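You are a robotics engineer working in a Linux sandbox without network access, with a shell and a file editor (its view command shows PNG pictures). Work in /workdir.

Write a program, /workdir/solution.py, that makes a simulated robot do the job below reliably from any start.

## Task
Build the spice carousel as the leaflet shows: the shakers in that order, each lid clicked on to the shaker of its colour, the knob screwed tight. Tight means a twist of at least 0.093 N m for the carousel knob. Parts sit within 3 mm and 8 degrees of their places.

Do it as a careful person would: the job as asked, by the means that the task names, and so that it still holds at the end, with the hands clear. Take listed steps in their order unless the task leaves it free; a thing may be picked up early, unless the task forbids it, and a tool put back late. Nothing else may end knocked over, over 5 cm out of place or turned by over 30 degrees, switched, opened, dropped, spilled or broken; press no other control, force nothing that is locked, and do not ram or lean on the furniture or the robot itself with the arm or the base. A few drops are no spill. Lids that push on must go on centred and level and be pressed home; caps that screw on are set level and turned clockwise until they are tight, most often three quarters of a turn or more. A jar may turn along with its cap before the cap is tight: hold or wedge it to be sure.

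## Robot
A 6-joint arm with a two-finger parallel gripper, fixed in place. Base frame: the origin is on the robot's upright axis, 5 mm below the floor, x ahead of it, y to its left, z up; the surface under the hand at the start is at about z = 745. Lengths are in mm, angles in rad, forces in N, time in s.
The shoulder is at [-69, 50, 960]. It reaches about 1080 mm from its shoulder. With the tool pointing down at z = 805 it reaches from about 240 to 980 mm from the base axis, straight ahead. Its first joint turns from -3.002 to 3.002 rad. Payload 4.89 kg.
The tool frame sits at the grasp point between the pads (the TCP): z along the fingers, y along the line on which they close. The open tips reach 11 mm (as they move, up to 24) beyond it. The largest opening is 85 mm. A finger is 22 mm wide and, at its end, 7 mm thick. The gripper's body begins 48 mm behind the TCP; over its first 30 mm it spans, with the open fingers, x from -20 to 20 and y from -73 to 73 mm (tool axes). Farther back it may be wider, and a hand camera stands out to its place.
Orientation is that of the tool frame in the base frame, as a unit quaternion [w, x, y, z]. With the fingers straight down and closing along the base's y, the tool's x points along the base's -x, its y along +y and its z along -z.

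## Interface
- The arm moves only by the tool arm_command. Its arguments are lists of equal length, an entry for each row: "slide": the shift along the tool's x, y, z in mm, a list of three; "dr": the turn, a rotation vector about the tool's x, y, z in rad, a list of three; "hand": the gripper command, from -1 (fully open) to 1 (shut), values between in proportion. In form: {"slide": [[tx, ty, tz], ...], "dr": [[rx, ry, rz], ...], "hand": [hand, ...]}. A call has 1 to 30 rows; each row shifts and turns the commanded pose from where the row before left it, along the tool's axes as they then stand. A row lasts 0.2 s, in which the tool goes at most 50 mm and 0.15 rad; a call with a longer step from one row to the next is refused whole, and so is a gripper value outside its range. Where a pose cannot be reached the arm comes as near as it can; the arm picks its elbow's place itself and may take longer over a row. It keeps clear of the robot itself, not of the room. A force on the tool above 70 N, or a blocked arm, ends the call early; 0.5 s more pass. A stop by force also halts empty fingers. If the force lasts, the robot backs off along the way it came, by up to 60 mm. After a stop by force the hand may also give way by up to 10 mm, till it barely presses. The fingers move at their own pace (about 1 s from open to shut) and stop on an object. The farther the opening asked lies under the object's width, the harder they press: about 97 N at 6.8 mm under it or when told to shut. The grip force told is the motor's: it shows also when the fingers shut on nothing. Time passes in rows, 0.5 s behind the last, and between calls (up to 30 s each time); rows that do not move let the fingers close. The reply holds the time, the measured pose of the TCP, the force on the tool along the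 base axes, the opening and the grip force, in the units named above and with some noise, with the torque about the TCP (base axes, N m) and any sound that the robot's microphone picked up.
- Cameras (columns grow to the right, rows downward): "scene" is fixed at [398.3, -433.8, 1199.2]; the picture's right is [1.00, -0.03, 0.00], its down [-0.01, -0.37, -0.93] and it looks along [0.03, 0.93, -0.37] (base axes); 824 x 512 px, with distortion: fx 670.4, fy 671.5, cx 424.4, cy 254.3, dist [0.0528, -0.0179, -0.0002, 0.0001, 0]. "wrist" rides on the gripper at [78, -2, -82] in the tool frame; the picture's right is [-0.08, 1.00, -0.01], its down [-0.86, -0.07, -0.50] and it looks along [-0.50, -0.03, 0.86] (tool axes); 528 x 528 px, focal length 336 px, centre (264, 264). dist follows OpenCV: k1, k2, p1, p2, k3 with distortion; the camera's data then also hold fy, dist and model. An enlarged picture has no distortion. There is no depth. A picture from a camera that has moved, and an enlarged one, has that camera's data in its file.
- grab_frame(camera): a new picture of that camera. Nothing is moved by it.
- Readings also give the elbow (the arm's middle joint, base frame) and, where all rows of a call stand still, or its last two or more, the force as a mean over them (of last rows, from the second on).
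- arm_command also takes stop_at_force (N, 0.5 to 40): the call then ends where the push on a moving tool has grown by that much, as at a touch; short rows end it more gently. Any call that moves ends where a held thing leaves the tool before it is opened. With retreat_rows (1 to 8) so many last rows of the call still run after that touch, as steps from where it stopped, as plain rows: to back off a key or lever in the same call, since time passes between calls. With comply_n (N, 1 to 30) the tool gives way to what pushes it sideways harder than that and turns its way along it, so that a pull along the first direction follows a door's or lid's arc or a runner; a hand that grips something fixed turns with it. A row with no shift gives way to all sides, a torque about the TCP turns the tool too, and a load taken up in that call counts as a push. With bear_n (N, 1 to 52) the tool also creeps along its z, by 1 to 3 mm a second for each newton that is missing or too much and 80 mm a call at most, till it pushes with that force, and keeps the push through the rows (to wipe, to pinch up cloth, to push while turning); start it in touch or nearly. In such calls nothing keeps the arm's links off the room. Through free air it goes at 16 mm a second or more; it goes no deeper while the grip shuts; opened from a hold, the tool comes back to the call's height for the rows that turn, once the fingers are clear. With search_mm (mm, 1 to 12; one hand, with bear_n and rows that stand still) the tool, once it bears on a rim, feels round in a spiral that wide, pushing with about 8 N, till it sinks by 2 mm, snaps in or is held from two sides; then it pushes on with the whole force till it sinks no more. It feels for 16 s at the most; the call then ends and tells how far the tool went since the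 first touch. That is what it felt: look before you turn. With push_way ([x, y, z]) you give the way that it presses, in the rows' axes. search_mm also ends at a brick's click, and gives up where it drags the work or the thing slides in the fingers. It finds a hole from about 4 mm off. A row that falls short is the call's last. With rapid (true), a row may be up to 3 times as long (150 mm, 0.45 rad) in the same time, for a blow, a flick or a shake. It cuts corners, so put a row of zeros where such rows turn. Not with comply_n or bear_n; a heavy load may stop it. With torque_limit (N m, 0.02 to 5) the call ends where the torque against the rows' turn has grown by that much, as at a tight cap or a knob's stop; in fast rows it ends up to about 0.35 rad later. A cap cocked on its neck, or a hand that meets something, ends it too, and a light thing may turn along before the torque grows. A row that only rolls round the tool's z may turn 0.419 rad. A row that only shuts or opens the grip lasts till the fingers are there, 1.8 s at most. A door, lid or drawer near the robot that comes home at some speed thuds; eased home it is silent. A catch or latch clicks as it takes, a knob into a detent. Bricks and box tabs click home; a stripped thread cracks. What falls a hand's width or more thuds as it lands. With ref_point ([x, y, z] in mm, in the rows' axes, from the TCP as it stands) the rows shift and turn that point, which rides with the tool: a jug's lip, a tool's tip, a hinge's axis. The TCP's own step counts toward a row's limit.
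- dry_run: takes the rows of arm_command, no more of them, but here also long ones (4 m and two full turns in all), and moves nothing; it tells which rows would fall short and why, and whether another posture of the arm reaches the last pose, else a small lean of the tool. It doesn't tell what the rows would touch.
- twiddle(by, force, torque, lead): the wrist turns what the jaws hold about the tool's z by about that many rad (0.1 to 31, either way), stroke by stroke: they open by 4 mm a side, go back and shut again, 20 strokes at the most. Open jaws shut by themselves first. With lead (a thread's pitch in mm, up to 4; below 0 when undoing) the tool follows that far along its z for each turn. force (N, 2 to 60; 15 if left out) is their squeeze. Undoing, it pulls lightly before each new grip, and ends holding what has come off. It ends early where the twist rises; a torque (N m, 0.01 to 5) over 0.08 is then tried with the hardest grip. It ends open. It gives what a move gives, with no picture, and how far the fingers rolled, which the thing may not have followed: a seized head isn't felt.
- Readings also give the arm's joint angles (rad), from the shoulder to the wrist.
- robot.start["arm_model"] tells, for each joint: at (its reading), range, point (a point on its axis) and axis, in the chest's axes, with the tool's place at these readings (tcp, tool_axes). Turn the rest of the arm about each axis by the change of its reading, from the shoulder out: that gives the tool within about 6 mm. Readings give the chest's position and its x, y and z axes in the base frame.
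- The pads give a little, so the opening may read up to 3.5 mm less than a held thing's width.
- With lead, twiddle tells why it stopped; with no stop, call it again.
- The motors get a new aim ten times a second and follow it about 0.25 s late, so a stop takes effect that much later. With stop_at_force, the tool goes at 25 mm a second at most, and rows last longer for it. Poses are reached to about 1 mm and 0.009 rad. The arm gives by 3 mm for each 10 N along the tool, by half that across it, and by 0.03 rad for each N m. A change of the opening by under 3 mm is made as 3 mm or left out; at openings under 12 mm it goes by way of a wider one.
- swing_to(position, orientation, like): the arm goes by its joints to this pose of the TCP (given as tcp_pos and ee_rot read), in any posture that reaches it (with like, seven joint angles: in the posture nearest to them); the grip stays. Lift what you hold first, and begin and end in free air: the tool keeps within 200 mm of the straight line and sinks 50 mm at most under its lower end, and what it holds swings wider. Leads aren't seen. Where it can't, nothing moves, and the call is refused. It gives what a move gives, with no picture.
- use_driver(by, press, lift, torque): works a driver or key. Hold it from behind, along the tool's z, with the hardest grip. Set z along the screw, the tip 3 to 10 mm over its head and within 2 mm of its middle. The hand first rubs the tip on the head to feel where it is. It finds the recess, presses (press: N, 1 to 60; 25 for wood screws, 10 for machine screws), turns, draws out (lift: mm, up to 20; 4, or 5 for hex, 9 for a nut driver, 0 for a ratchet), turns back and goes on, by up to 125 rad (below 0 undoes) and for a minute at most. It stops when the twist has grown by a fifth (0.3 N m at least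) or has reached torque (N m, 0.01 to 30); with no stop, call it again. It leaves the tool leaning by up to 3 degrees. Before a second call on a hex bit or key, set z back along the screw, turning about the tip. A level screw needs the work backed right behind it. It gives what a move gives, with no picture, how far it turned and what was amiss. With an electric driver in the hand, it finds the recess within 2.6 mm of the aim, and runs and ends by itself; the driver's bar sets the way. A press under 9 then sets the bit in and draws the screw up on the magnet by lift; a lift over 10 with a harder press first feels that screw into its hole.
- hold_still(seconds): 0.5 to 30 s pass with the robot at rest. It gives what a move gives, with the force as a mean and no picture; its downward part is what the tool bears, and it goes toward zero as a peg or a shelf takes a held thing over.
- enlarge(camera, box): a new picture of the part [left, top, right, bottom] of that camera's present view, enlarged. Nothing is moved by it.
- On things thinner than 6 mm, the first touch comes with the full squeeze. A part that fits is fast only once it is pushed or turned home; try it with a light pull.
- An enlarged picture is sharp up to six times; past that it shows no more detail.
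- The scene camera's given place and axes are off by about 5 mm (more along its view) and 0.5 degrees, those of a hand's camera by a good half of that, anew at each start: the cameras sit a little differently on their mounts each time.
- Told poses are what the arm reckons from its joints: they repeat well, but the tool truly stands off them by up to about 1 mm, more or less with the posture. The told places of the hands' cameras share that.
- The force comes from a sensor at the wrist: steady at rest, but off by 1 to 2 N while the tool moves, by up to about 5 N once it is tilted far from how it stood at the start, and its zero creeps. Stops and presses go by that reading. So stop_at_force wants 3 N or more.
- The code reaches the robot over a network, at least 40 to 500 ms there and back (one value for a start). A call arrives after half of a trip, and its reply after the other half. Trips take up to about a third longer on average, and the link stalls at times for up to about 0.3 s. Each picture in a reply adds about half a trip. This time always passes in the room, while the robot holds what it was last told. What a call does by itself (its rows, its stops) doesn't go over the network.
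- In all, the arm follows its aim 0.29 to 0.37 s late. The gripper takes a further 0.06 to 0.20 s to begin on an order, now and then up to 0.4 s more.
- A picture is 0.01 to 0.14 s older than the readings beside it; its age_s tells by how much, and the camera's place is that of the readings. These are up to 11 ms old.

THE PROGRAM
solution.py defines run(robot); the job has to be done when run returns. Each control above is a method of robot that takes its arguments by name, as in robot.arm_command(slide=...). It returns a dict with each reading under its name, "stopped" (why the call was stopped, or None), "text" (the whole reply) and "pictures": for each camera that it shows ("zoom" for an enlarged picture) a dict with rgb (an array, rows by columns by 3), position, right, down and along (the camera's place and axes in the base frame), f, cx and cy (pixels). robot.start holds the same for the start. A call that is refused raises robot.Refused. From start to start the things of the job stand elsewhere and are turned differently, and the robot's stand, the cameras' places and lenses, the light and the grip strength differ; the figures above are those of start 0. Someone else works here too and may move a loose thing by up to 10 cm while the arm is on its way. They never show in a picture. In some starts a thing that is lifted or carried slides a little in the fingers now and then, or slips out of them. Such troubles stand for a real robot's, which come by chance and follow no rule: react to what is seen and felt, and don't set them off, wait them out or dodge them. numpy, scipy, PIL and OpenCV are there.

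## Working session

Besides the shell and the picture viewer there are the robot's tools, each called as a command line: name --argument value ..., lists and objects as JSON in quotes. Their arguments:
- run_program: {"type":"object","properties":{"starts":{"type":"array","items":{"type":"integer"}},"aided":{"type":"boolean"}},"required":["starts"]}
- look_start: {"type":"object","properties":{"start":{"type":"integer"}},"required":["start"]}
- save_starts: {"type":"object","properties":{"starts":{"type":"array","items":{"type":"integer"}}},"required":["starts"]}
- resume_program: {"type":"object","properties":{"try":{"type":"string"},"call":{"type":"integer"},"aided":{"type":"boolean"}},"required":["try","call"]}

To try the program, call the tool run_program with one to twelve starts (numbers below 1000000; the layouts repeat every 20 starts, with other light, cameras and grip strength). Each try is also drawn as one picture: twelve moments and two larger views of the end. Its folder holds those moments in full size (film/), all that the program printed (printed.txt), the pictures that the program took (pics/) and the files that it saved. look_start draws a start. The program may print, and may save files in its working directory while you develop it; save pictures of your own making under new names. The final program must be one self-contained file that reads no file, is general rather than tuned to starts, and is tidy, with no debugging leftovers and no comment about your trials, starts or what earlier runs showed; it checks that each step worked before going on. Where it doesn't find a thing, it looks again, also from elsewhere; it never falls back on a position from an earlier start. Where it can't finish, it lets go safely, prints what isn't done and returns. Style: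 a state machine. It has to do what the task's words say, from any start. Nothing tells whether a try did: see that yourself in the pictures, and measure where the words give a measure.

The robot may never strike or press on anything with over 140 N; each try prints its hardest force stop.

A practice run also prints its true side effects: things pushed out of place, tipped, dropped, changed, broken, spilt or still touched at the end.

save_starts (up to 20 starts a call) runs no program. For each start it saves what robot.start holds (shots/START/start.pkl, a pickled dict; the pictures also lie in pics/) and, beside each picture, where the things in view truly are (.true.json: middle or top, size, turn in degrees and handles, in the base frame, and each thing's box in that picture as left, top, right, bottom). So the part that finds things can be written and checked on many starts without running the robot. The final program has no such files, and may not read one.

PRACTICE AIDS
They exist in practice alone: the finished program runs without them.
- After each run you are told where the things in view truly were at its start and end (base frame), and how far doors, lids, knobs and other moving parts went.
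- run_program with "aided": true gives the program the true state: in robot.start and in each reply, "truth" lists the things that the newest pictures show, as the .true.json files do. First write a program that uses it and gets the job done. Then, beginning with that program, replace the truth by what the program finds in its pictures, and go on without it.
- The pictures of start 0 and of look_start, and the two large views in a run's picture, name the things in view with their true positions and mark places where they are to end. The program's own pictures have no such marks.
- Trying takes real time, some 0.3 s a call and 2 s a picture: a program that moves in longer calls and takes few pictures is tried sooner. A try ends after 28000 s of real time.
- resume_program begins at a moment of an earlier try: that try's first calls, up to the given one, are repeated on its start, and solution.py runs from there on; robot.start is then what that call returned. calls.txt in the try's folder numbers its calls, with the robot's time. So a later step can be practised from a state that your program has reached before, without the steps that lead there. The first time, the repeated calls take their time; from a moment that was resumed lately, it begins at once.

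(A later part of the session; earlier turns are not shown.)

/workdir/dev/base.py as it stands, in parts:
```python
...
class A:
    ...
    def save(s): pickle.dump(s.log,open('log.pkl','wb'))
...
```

run_program --starts '[104,107,110,111,113,115,118,119]'

```text
start 104: the program ran to its end; ended at 886 s after 532 calls; force stops 0; side effects: none; picture: runs/026_start104/film.png
truly, at the start (base frame, mm): bearing ring middle [461.0, -115.0, 743.0], turned -20.0 degrees; spice turntable middle [639.0, 133.0, 773.0], turned -51.0 degrees; red paprika shaker middle [468.0, -323.0, 773.0], turned -145.0 degrees; green marjoram shaker middle [585.0, -184.0, 773.0], turned -131.0 degrees; yellow caraway shaker middle [548.0, -415.0, 765.0], turned 63.0 degrees; black pepper shaker middle [695.0, -255.0, 773.0], turned -157.0 degrees; blue garlic shaker middle [530.0, -45.0, 773.0], turned 114.0 degrees; red shaker lid middle [607.0, -286.0, 748.0], turned -72.0 degrees; green shaker lid middle [717.0, -358.0, 748.0], turned 51.0 degrees; yellow shaker lid middle [497.0, 161.0, 746.0], turned 110.0 degrees; black shaker lid middle [468.0, -221.0, 748.0], turned 125.0 degrees; blue shaker lid middle [526.0, -140.0, 748.0], turned 43.0 degrees; carousel knob middle [537.0, 208.0, 754.0], turned 126.0 degrees; carousel foot middle [650.0, -60.0, 800.0], turned -96.0 degrees; carousel parts board middle [631.0, -58.0, 736.0], turned -96.0 degrees
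truly, at the end (base frame, mm): spice turntable middle [652.0, -60.0, 807.0], turned -90.0 degrees; red paprika shaker middle [595.0, -60.0, 815.0], turned -108.0 degrees; green marjoram shaker middle [633.0, -113.0, 815.0], turned 165.0 degrees; yellow caraway shaker middle [696.0, -93.0, 815.0], turned 91.0 degrees; black pepper shaker middle [696.0, -28.0, 815.0], turned -69.0 degrees; blue garlic shaker middle [634.0, -7.0, 815.0], turned 44.0 degrees; red shaker lid middle [595.0, -60.0, 847.0], turned -44.0 degrees; green shaker lid middle [633.0, -113.0, 847.0], turned 19.0 degrees; yellow shaker lid middle [696.0, -93.0, 847.0], turned 117.0 degrees; black shaker lid middle [696.0, -28.0, 847.0], turned -177.0 degrees; blue shaker lid middle [634.0, -7.0, 847.0], turned 47.0 degrees; carousel knob middle [651.0, -60.0, 859.0], turned -127.0 degrees; carousel foot middle [651.0, -60.0, 800.0], turned -97.0 degrees; carousel parts board middle [632.0, -58.0, 736.0], turned -96.0 degrees
PICK (black shaker): the black shaker has moved
LOCATE (black shaker): the black shaker is not where it was seen
The carousel is built.

start 107: the program ran to its end; ended at 892 s after 506 calls; force stops 0; side effects: none; picture: runs/026_start107/film.png
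truly, at the start (base frame, mm): bearing ring middle [329.0, 329.0, 751.0], turned 169.0 degrees; spice turntable middle [225.0, 691.0, 781.0], turned 108.0 degrees; red paprika shaker middle [654.0, 313.0, 773.0], turned -134.0 degrees; green marjoram shaker middle [673.0, 457.0, 782.0], turned -39.0 degrees; yellow caraway shaker middle [259.0, 430.0, 782.0], turned -86.0 degrees; black pepper shaker middle [508.0, 285.0, 782.0], turned -127.0 degrees; blue garlic shaker middle [437.0, 392.0, 782.0], turned 82.0 degrees; red shaker lid middle [549.0, 521.0, 757.0], turned 140.0 degrees; green shaker lid middle [568.0, 289.0, 757.0], turned -136.0 degrees; yellow shaker lid middle [425.0, 270.0, 757.0], turned -110.0 degrees; black shaker lid middle [476.0, 236.0, 757.0], turned -41.0 degrees; blue shaker lid middle [556.0, 362.0, 757.0], turned 4.0 degrees; carousel knob middle [52.0, 654.0, 763.0], turned -136.0 degrees; carousel foot middle [377.0, 545.0, 807.0], turned -42.0 degrees; carousel parts board middle [364.0, 530.0, 746.0], turned -42.0 degrees
truly, at the end (base frame, mm): spice turntable middle [379.0, 546.0, 814.0], turned 103.0 degrees; red paprika shaker middle [343.0, 505.0, 822.0], turned -102.0 degrees; green marjoram shaker middle [405.0, 500.0, 822.0], turned 51.0 degrees; yellow caraway shaker middle [430.0, 557.0, 822.0], turned -100.0 degrees; black pepper shaker middle [383.0, 598.0, 822.0], turned -59.0 degrees; blue garlic shaker middle [329.0, 565.0, 822.0], turned 17.0 degrees; red shaker lid middle [343.0, 505.0, 852.0], turned 148.0 degrees; green shaker lid middle [405.0, 500.0, 852.0], turned -167.0 degrees; yellow shaker lid middle [430.0, 557.0, 852.0], turned -109.0 degrees; black shaker lid middle [383.0, 598.0, 852.0],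 turned 13.0 degrees; blue shaker lid middle [329.0, 565.0, 852.0], turned -56.0 degrees; carousel knob middle [378.0, 546.0, 864.0], turned -68.0 degrees; carousel foot middle [378.0, 546.0, 807.0], turned -43.0 degrees; carousel parts board middle [364.0, 531.0, 746.0], turned -42.0 degrees; spice carousel leaflet middle [545.0, 730.0, 874.0], turned -42.0 degrees
The carousel is built.

start 110: the program ran to its end; ended at 967 s after 517 calls; force stops 0; side effects: none; picture: runs/026_start110/film.png
truly, at the start (base frame, mm): bearing ring middle [305.0, 636.0, 742.0], turned -115.0 degrees; spice turntable middle [447.0, 779.0, 772.0], turned -79.0 degrees; red paprika shaker middle [643.0, 453.0, 772.0], turned -166.0 degrees; green marjoram shaker middle [795.0, 381.0, 772.0], turned -90.0 degrees; yellow caraway shaker middle [853.0, 279.0, 764.0], turned 25.0 degrees; black pepper shaker middle [697.0, 270.0, 772.0], turned -99.0 degrees; blue garlic shaker middle [640.0, 302.0, 772.0], turned 88.0 degrees; red shaker lid middle [785.0, 227.0, 743.0], turned -17.0 degrees; green shaker lid middle [719.0, 197.0, 744.0], turned -40.0 degrees; yellow shaker lid middle [709.0, 343.0, 747.0], turned -14.0 degrees; black shaker lid middle [542.0, 405.0, 747.0], turned -137.0 degrees; blue shaker lid middle [931.0, 344.0, 738.0], turned 165.0 degrees; carousel knob middle [374.0, 659.0, 753.0], turned -144.0 degrees; carousel parts board middle [606.0, 548.0, 735.0], turned -48.0 degrees
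truly, at the end (base frame, mm): spice turntable middle [621.0, 561.0, 806.0], turned -121.0 degrees; red paprika shaker middle [579.0, 523.0, 814.0], turned 156.0 degrees; green marjoram shaker middle [643.0, 510.0, 814.0], turned -145.0 degrees; yellow caraway shaker middle [676.0, 566.0, 814.0], turned 39.0 degrees; black pepper shaker middle [634.0, 615.0, 814.0], turned -39.0 degrees; blue garlic shaker middle [572.0, 589.0, 814.0], turned 35.0 degrees; red shaker lid middle [579.0, 523.0, 846.0], turned 71.0 degrees; green shaker lid middle [643.0, 510.0, 846.0], turned -28.0 degrees; yellow shaker lid middle [676.0, 566.0, 846.0], turned 1.0 degrees; black shaker lid middle [634.0, 615.0, 846.0], turned -100.0 degrees; blue shaker lid middle [572.0, 589.0, 846.0], turned -157.0 degrees; carousel knob middle [621.0, 560.0, 858.0], turned -36.0 degrees; carousel foot middle [621.0, 560.0, 799.0], turned -48.0 degrees; carousel parts board middle [606.0, 547.0, 735.0], turned -48.0 degrees
PICK (ring): the fingers are 34.4 mm apart, so they don't hold the ring
The carousel is built.

start 111: the program ran to its end; ended at 710 s after 471 calls; force stops 0; side effects: none; picture: runs/026_start111/film.png
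truly, at the start (base frame, mm): bearing ring middle [505.0, 70.0, 763.0], turned -130.0 degrees; spice turntable middle [652.0, 241.0, 790.0], turned 158.0 degrees; red paprika shaker middle [460.0, -233.0, 782.0], turned 169.0 degrees; green marjoram shaker middle [538.0, -250.0, 790.0], turned -142.0 degrees; yellow caraway shaker middle [650.0, -168.0, 790.0], turned -138.0 degrees; black pepper shaker middle [617.0, -309.0, 790.0], turned -76.0 degrees; blue garlic shaker middle [541.0, -128.0, 790.0], turned -169.0 degrees; red shaker lid middle [629.0, -253.0, 765.0], turned 55.0 degrees; green shaker lid middle [696.0, -297.0, 765.0], turned -43.0 degrees; yellow shaker lid middle [475.0, -70.0, 765.0], turned -82.0 degrees; black shaker lid middle [714.0, -206.0, 765.0], turned -40.0 degrees; blue shaker lid middle [561.0, -378.0, 763.0], turned -138.0 degrees; carousel knob middle [503.0, 211.0, 772.0], turned 38.0 degrees
truly, at the end (base frame, mm): spice turntable middle [645.0, -23.0, 823.0], turned 130.0 degrees; red paprika shaker middle [591.0, -28.0, 831.0], turned -167.0 degrees; green marjoram shaker middle [631.0, -76.0, 831.0], turned 176.0 degrees; yellow caraway shaker middle [691.0, -53.0, 831.0], turned -121.0 degrees; black pepper shaker middle [686.0, 12.0, 831.0], turned 0.0 degrees; blue garlic shaker middle [624.0, 27.0, 831.0], turned 140.0 degrees; red shaker lid middle [591.0, -28.0, 862.0], turned 71.0 degrees; green shaker lid middle [631.0, -76.0, 862.0], turned -64.0 degrees; yellow shaker lid middle [691.0, -53.0, 862.0], turned -88.0 degrees; black shaker lid middle [686.0, 12.0, 862.0], turned 13.0 degrees; blue shaker lid middle [624.0, 27.0, 862.0], turned -113.0 degrees; carousel knob middle [645.0, -23.0, 874.0], turned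 -64.0 degrees; carousel foot middle [645.0, -23.0, 816.0], turned -88.0 degrees; carousel parts board middle [627.0, -23.0, 754.0], turned -88.0 degrees; spice carousel leaflet middle [898.0, -14.0, 883.0], turned -89.0 degrees
The carousel is built.

start 113: the program ran to its end; ended at 855 s after 526 calls; force stops 0; side effects: none; picture: runs/026_start113/film.png
truly, at the start (base frame, mm): bearing ring middle [236.0, 532.0, 756.0], turned -166.0 degrees; spice turntable middle [323.0, 719.0, 787.0], turned 24.0 degrees; red paprika shaker middle [566.0, 217.0, 767.0], turned -32.0 degrees; green marjoram shaker middle [784.0, 471.0, 788.0], turned 54.0 degrees; yellow caraway shaker middle [507.0, 346.0, 788.0], turned -113.0 degrees; black pepper shaker middle [766.0, 404.0, 788.0], turned 62.0 degrees; blue garlic shaker middle [914.0, 457.0, 767.0], turned -101.0 degrees; red shaker lid middle [697.0, 412.0, 762.0], turned 101.0 degrees; green shaker lid middle [531.0, 417.0, 762.0], turned -173.0 degrees; yellow shaker lid middle [417.0, 411.0, 762.0], turned 47.0 degrees; black shaker lid middle [576.0, 381.0, 762.0], turned 32.0 degrees; blue shaker lid middle [580.0, 482.0, 762.0], turned 36.0 degrees; carousel knob middle [369.0, 473.0, 768.0], turned 57.0 degrees; carousel foot middle [500.0, 569.0, 814.0], turned -38.0 degrees; carousel parts board middle [487.0, 553.0, 750.0], turned -38.0 degrees
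truly, at the end (base frame, mm): spice turntable middle [500.0, 569.0, 822.0], turned 35.0 degrees; red paprika shaker middle [466.0, 523.0, 830.0], turned 41.0 degrees; green marjoram shaker middle [532.0, 524.0, 830.0], turned -7.0 degrees; yellow caraway shaker middle [553.0, 585.0, 830.0], turned -99.0 degrees; black pepper shaker middle [501.0, 625.0, 830.0], turned 123.0 degrees; blue garlic shaker middle [446.0, 587.0, 830.0], turned 154.0 degrees; red shaker lid middle [466.0, 523.0, 862.0], turned 116.0 degrees; green shaker lid middle [532.0, 524.0, 862.0], turned 179.0 degrees; yellow shaker lid middle [553.0, 585.0, 862.0], turned 55.0 degrees; black shaker lid middle [501.0, 625.0, 862.0], turned 85.0 degrees; blue shaker lid middle [446.0, 587.0, 862.0], turned -32.0 degrees; carousel knob middle [500.0, 569.0, 874.0], turned -151.0 degrees; carousel foot middle [500.0, 569.0, 814.0], turned -38.0 degrees; carousel parts board middle [488.0, 554.0, 750.0], turned -38.0 degrees; spice carousel leaflet middle [654.0, 765.0, 879.0], turned -38.0 degrees
The carousel is built.

start 115: the program ran to its end; ended at 1171 s after 580 calls; force stops 0; side effects: none; picture: runs/026_start115/film.png
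truly, at the start (base frame, mm): bearing ring middle [496.0, 181.0, 755.0], turned 158.0 degrees; spice turntable middle [747.0, 314.0, 785.0], turned 82.0 degrees; red paprika shaker middle [474.0, -275.0, 785.0], turned 110.0 degrees; green marjoram shaker middle [641.0, -278.0, 785.0], turned 104.0 degrees; yellow caraway shaker middle [498.0, -133.0, 785.0], turned 108.0 degrees; black pepper shaker middle [668.0, -118.0, 785.0], turned -23.0 degrees; blue garlic shaker middle [783.0, -295.0, 785.0], turned -86.0 degrees; red shaker lid middle [560.0, -209.0, 761.0], turned -2.0 degrees; green shaker lid middle [484.0, -28.0, 758.0], turned 165.0 degrees; yellow shaker lid middle [566.0, -265.0, 761.0], turned -137.0 degrees; black shaker lid middle [522.0, 94.0, 761.0], turned -56.0 degrees; blue shaker lid middle [569.0, -80.0, 761.0], turned 139.0 degrees; carousel knob middle [531.0, 231.0, 767.0], turned 120.0 degrees
truly, at the end (base frame, mm): spice turntable middle [678.0, 33.0, 818.0], turned 50.0 degrees; red paprika shaker middle [625.0, 37.0, 826.0], turned 149.0 degrees; green marjoram shaker middle [657.0, -17.0, 826.0], turned -155.0 degrees; yellow caraway shaker middle [719.0, -2.0, 826.0], turned -103.0 degrees; black pepper shaker middle [724.0, 61.0, 826.0], turned 27.0 degrees; blue garlic shaker middle [665.0, 84.0, 826.0], turned 42.0 degrees; red shaker lid middle [625.0, 37.0, 856.0], turned 37.0 degrees; green shaker lid middle [657.0, -17.0, 856.0], turned 114.0 degrees; yellow shaker lid middle [719.0, -2.0, 856.0], turned -114.0 degrees; black shaker lid middle [724.0, 61.0, 856.0], turned -41.0 degrees; blue shaker lid middle [665.0, 84.0, 856.0], turned 64.0 degrees; carousel knob middle [678.0, 33.0, 868.0], turned 97.0 degrees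; carousel foot middle [678.0, 33.0, 811.0], turned -95.0 degrees; carousel parts board middle [658.0, 35.0, 749.0], turned -95.0 degrees; spice carousel leaflet middle [930.0, 13.0, 878.0], turned -96.0 degrees
CARRY (yellow shaker): the arm did not get there: stopped in row 7: the held thing left the tool; the commanded pose is now the measured one
The carousel is built.

start 118: the program ran to its end; ended at 718 s after 439 calls; force stops 0; side effects: none; picture: runs/026_start118/film.png
truly, at the start (base frame, mm): bearing ring middle [688.0, 316.0, 757.0], turned -135.0 degrees; spice turntable middle [274.0, 733.0, 783.0], turned 59.0 degrees; red paprika shaker middle [376.0, 333.0, 775.0], turned -15.0 degrees; green marjoram shaker middle [618.0, 182.0, 775.0], turned 116.0 degrees; yellow caraway shaker middle [525.0, 406.0, 784.0], turned -146.0 degrees; black pepper shaker middle [809.0, 408.0, 775.0], turned 89.0 degrees; blue garlic shaker middle [508.0, 210.0, 779.0], turned 91.0 degrees; red shaker lid middle [252.0, 478.0, 759.0], turned -111.0 degrees; green shaker lid middle [646.0, 430.0, 759.0], turned 168.0 degrees; yellow shaker lid middle [426.0, 387.0, 759.0], turned 102.0 degrees; black shaker lid middle [443.0, 294.0, 758.0], turned 40.0 degrees; blue shaker lid middle [318.0, 424.0, 759.0], turned 140.0 degrees; carousel knob middle [290.0, 572.0, 765.0], turned 156.0 degrees; carousel foot middle [449.0, 522.0, 809.0], turned -42.0 degrees; carousel parts board middle [437.0, 508.0, 748.0], turned -42.0 degrees
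truly, at the end (base frame, mm): spice turntable middle [449.0, 522.0, 816.0], turned 29.0 degrees; red paprika shaker middle [412.0, 482.0, 824.0], turned -7.0 degrees; green marjoram shaker middle [476.0, 475.0, 824.0], turned 71.0 degrees; yellow caraway shaker middle [501.0, 533.0, 824.0], turned -176.0 degrees; black pepper shaker middle [455.0, 576.0, 824.0], turned 148.0 degrees; blue garlic shaker middle [400.0, 544.0, 824.0], turned 15.0 degrees; red shaker lid middle [412.0, 482.0, 854.0], turned -119.0 degrees; green shaker lid middle [476.0, 475.0, 854.0], turned -170.0 degrees; yellow shaker lid middle [501.0, 533.0, 854.0], turned 109.0 degrees; black shaker lid middle [455.0, 576.0, 854.0], turned 78.0 degrees; blue shaker lid middle [400.0, 544.0, 854.0], turned 66.0 degrees; carousel knob middle [449.0, 522.0, 866.0], turned 46.0 degrees; carousel foot middle [449.0, 522.0, 809.0], turned -43.0 degrees; carousel parts board middle [437.0, 508.0, 748.0], turned -42.0 degrees
The carousel is built.

start 119: the program ran to its end; ended at 822 s after 501 calls; force stops 0; side effects: none; picture: runs/026_start119/film.png
truly, at the start (base frame, mm): bearing ring middle [491.0, -37.0, 755.0], turned -10.0 degrees; spice turntable middle [647.0, 229.0, 782.0], turned -132.0 degrees; red paprika shaker middle [568.0, -298.0, 783.0], turned 68.0 degrees; green marjoram shaker middle [534.0, -217.0, 783.0], turned 151.0 degrees; yellow caraway shaker middle [749.0, -329.0, 783.0], turned 69.0 degrees; black pepper shaker middle [527.0, -125.0, 783.0], turned 164.0 degrees; blue garlic shaker middle [715.0, -220.0, 783.0], turned 26.0 degrees; red shaker lid middle [479.0, -263.0, 757.0], turned 151.0 degrees; green shaker lid middle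 [742.0, -380.0, 757.0], turned -70.0 degrees; yellow shaker lid middle [473.0, 241.0, 757.0], turned 55.0 degrees; black shaker lid middle [457.0, 32.0, 755.0], turned 125.0 degrees; blue shaker lid middle [505.0, -399.0, 749.0], turned 167.0 degrees; carousel knob middle [492.0, 136.0, 764.0], turned -96.0 degrees; carousel foot middle [642.0, -39.0, 809.0], turned -91.0 degrees; carousel parts board middle [622.0, -39.0, 746.0], turned -91.0 degrees
truly, at the end (base frame, mm): spice turntable middle [643.0, -40.0, 816.0], turned -162.0 degrees; red paprika shaker middle [588.0, -40.0, 824.0], turned 100.0 degrees; green marjoram shaker middle [626.0, -92.0, 824.0], turned 92.0 degrees; yellow caraway shaker middle [687.0, -72.0, 824.0], turned 85.0 degrees; black pepper shaker middle [687.0, -8.0, 824.0], turned -143.0 degrees; blue garlic shaker middle [625.0, 12.0, 824.0], turned -25.0 degrees; red shaker lid middle [588.0, -40.0, 855.0], turned -175.0 degrees; green shaker lid middle [626.0, -92.0, 855.0], turned -93.0 degrees; yellow shaker lid middle [687.0, -72.0, 855.0], turned 24.0 degrees; black shaker lid middle [687.0, -8.0, 855.0], turned 179.0 degrees; blue shaker lid middle [625.0, 12.0, 855.0], turned -126.0 degrees; carousel knob middle [643.0, -40.0, 868.0], turned -178.0 degrees; carousel foot middle [643.0, -40.0, 809.0], turned -92.0 degrees; carousel parts board middle [622.0, -39.0, 746.0], turned -91.0 degrees; spice carousel leaflet middle [898.0, -41.0, 874.0], turned -92.0 degrees
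The carousel is built.
```

View /workdir/runs/026_start115/film.png

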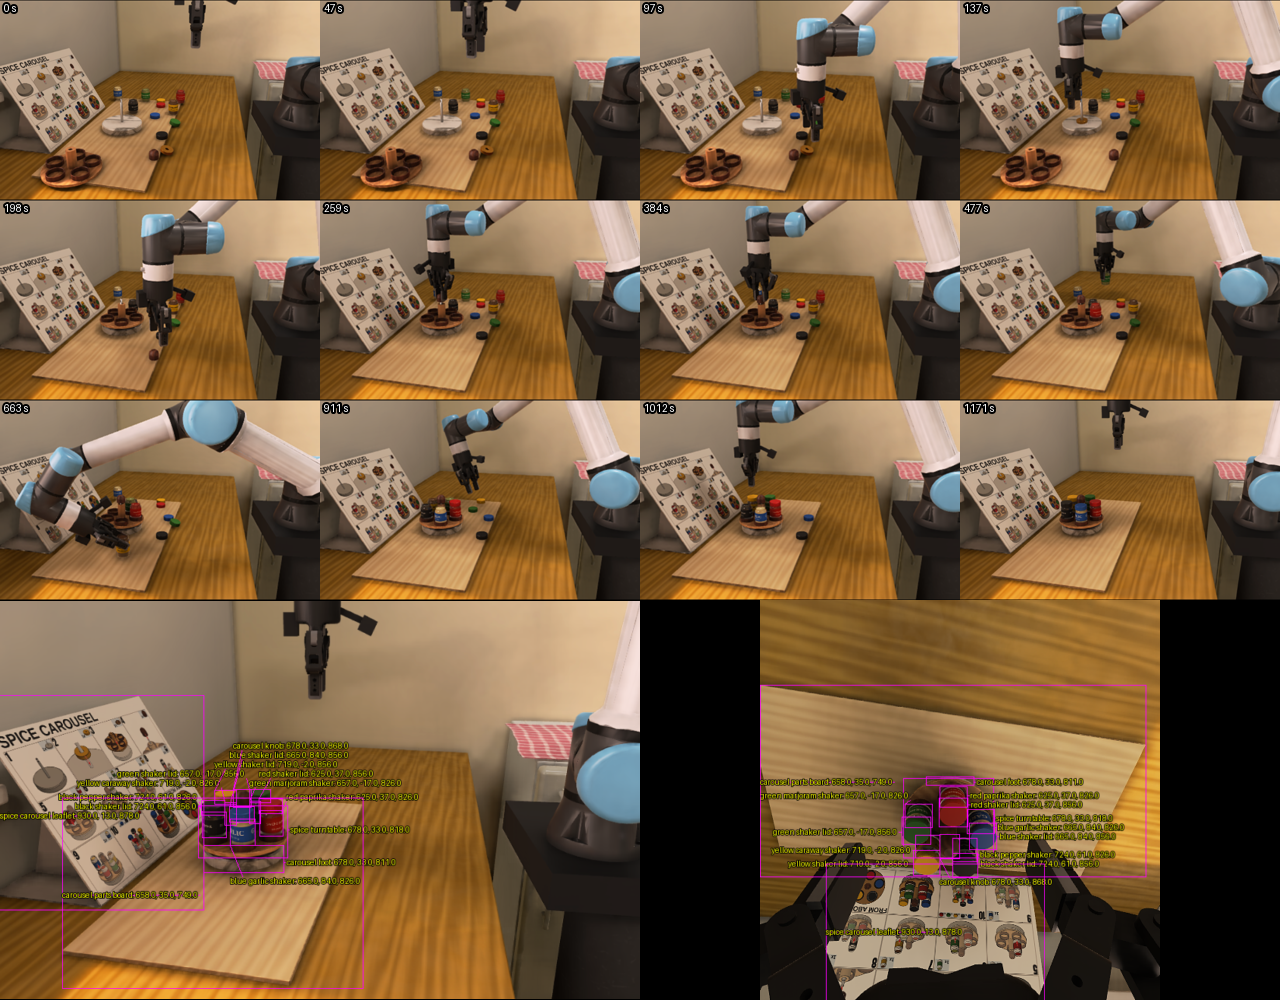

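```bash
cd /workdir && ls runs/026_start115 runs/026_start115/film && for d in runs/025_* runs/026_*; do echo "== $d"; cat $d/printed.txt; done; grep -n "torque" runs/026_start115/calls.txt | head -20
```

```text
runs/026_start115:
calls.txt
film
film.png
pics
printed.txt
solution.py

runs/026_start115/film:
00_0s.png
01_47s.png
02_97s.png
03_137s.png
04_198s.png
05_259s.png
06_384s.png
07_477s.png
08_663s.png
09_911s.png
10_1012s.png
11_1171s.png
== runs/025_start100
The carousel is built.
== runs/025_start101
The carousel is built.
== runs/025_start102
The carousel is built.
== runs/025_start103
The carousel is built.
== runs/025_start105
The carousel is built.
== runs/025_start106
CARRY (green lid): the arm did not get there: stopped in row 10: the held thing left the tool; the commanded pose is now the measured one
The carousel is built.
== runs/025_start108
The carousel is built.
== runs/025_start109
The carousel is built.
== runs/025_start112
PICK (yellow lid): the fingers are 32.9 mm apart, so they don't hold the yellow lid
The carousel is built.
== runs/025_start114
The carousel is built.
== runs/025_start116
PICK (green shaker): the arm did not get there: stopped in row 6: the held thing left the tool; the commanded pose is now the measured one
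PICK (blue shaker): the arm did not get there: stopped in row 7: the held thing left the tool; the commanded pose is now the measured one
The carousel is built.
== runs/025_start117
PICK (yellow shaker): the yellow shaker has moved
LOCATE (yellow shaker): the yellow shaker is not where it was seen
The carousel is built.
== runs/026_start104
PICK (black shaker): the black shaker has moved
LOCATE (black shaker): the black shaker is not where it was seen
The carousel is built.
== runs/026_start107
The carousel is built.
== runs/026_start110
PICK (ring): the fingers are 34.4 mm apart, so they don't hold the ring
The carousel is built.
== runs/026_start111
The carousel is built.
== runs/026_start113
The carousel is built.
== runs/026_start115
CARRY (yellow shaker): the arm did not get there: stopped in row 7: the held thing left the tool; the commanded pose is now the measured one
The carousel is built.
== runs/026_start118
The carousel is built.
== runs/026_start119
The carousel is built.
```

```bash
cd /workdir && ls runs/026_start119/pics | head -30; ls runs/026_start119/pics | tail -8; head -30 runs/026_start119/calls.txt; cmp solution.py runs/026_start119/solution.py && cmp solution.py runs/025_start100/solution.py && echo same
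```

```text
000_scene.json
000_scene.png
000_wrist.json
000_wrist.png
003_wrist.json
003_wrist.png
006_zoom.json
006_zoom.png
008_zoom.json
008_zoom.png
011_zoom.json
011_zoom.png
013_zoom.json
013_zoom.png
016_zoom.json
016_zoom.png
018_wrist.json
018_wrist.png
021_wrist.json
021_wrist.png
023_zoom.json
023_zoom.png
026_wrist.json
026_wrist.png
028_wrist.json
028_wrist.png
030_wrist.json
030_wrist.png
033_wrist.json
033_wrist.png
540_zoom.json
540_zoom.png
542_zoom.json
542_zoom.png
544_zoom.json
544_zoom.png
546_zoom.json
546_zoom.png
1 1.6 s arm_command
2 4.0 s arm_command
3 4.1 s grab_frame
4 7.8 s arm_command
5 7.9 s enlarge
6 11.4 s arm_command
7 11.5 s enlarge
8 15.0 s arm_command
9 15.1 s enlarge
10 18.6 s arm_command
11 18.7 s enlarge
12 22.2 s arm_command
13 22.3 s enlarge
14 25.8 s arm_command
15 25.9 s grab_frame
16 29.4 s arm_command
17 29.6 s grab_frame
18 32.6 s arm_command
19 32.7 s enlarge
20 35.8 s arm_command
21 35.9 s grab_frame
22 38.2 s arm_command
23 38.3 s grab_frame
24 40.6 s arm_command
25 40.7 s grab_frame
26 43.0 s arm_command
27 43.1 s grab_frame
28 45.4 s arm_command
29 45.6 s grab_frame
30 47.9 s arm_command
same
```

```bash
cd /workdir && python3 -c "
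from PIL import Image
import glob
fs=['runs/026_start119/pics/023_zoom.png','runs/026_start119/pics/546_zoom.png',sorted(glob.glob('runs/026_start119/film/*'))[-1]]
ims=[Image.open(f).convert('RGB') for f in fs]
ims=[i.resize((int(i.width*520/i.height),520)) for i in ims]
o=Image.new('RGB',(sum(i.width for i in ims),520))
x=0
for i in ims: o.paste(i,(x,0)); x+=i.width
o.save('/tmp/final_check.png')
"
```

```text
(no output)
```

View /tmp/final_check.png

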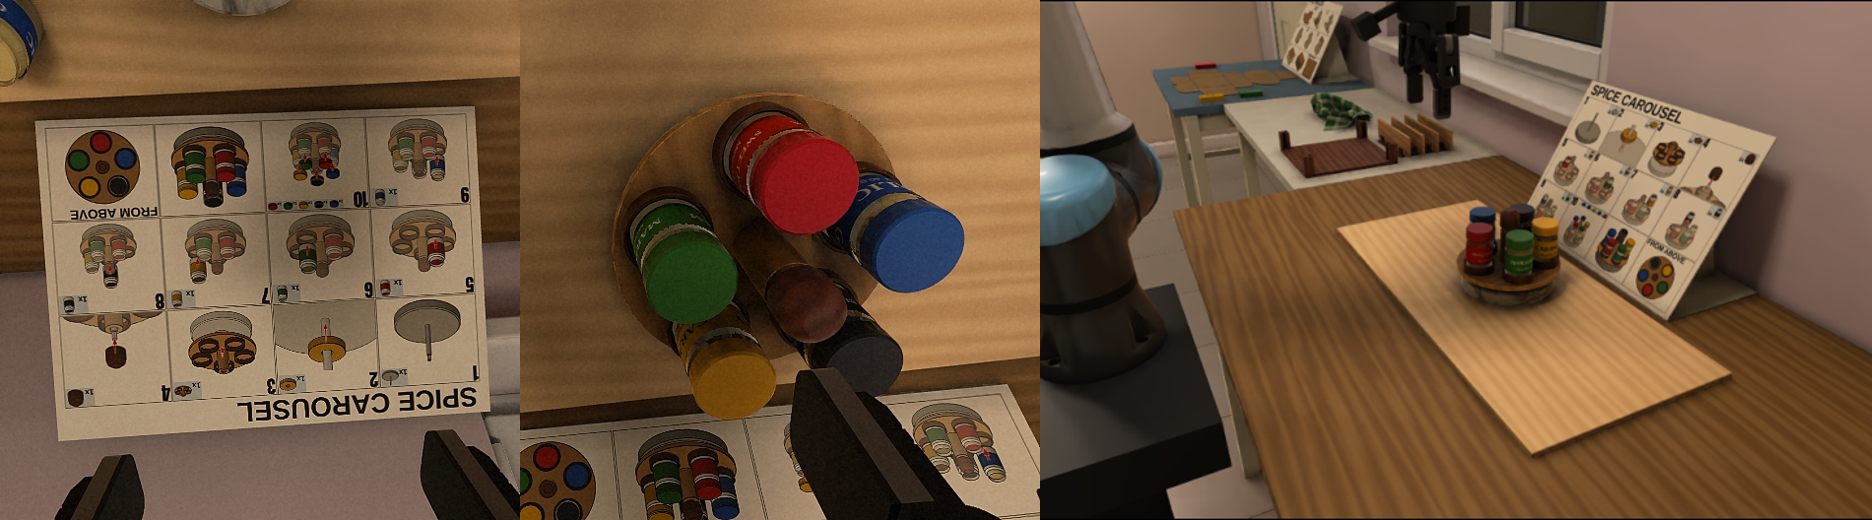

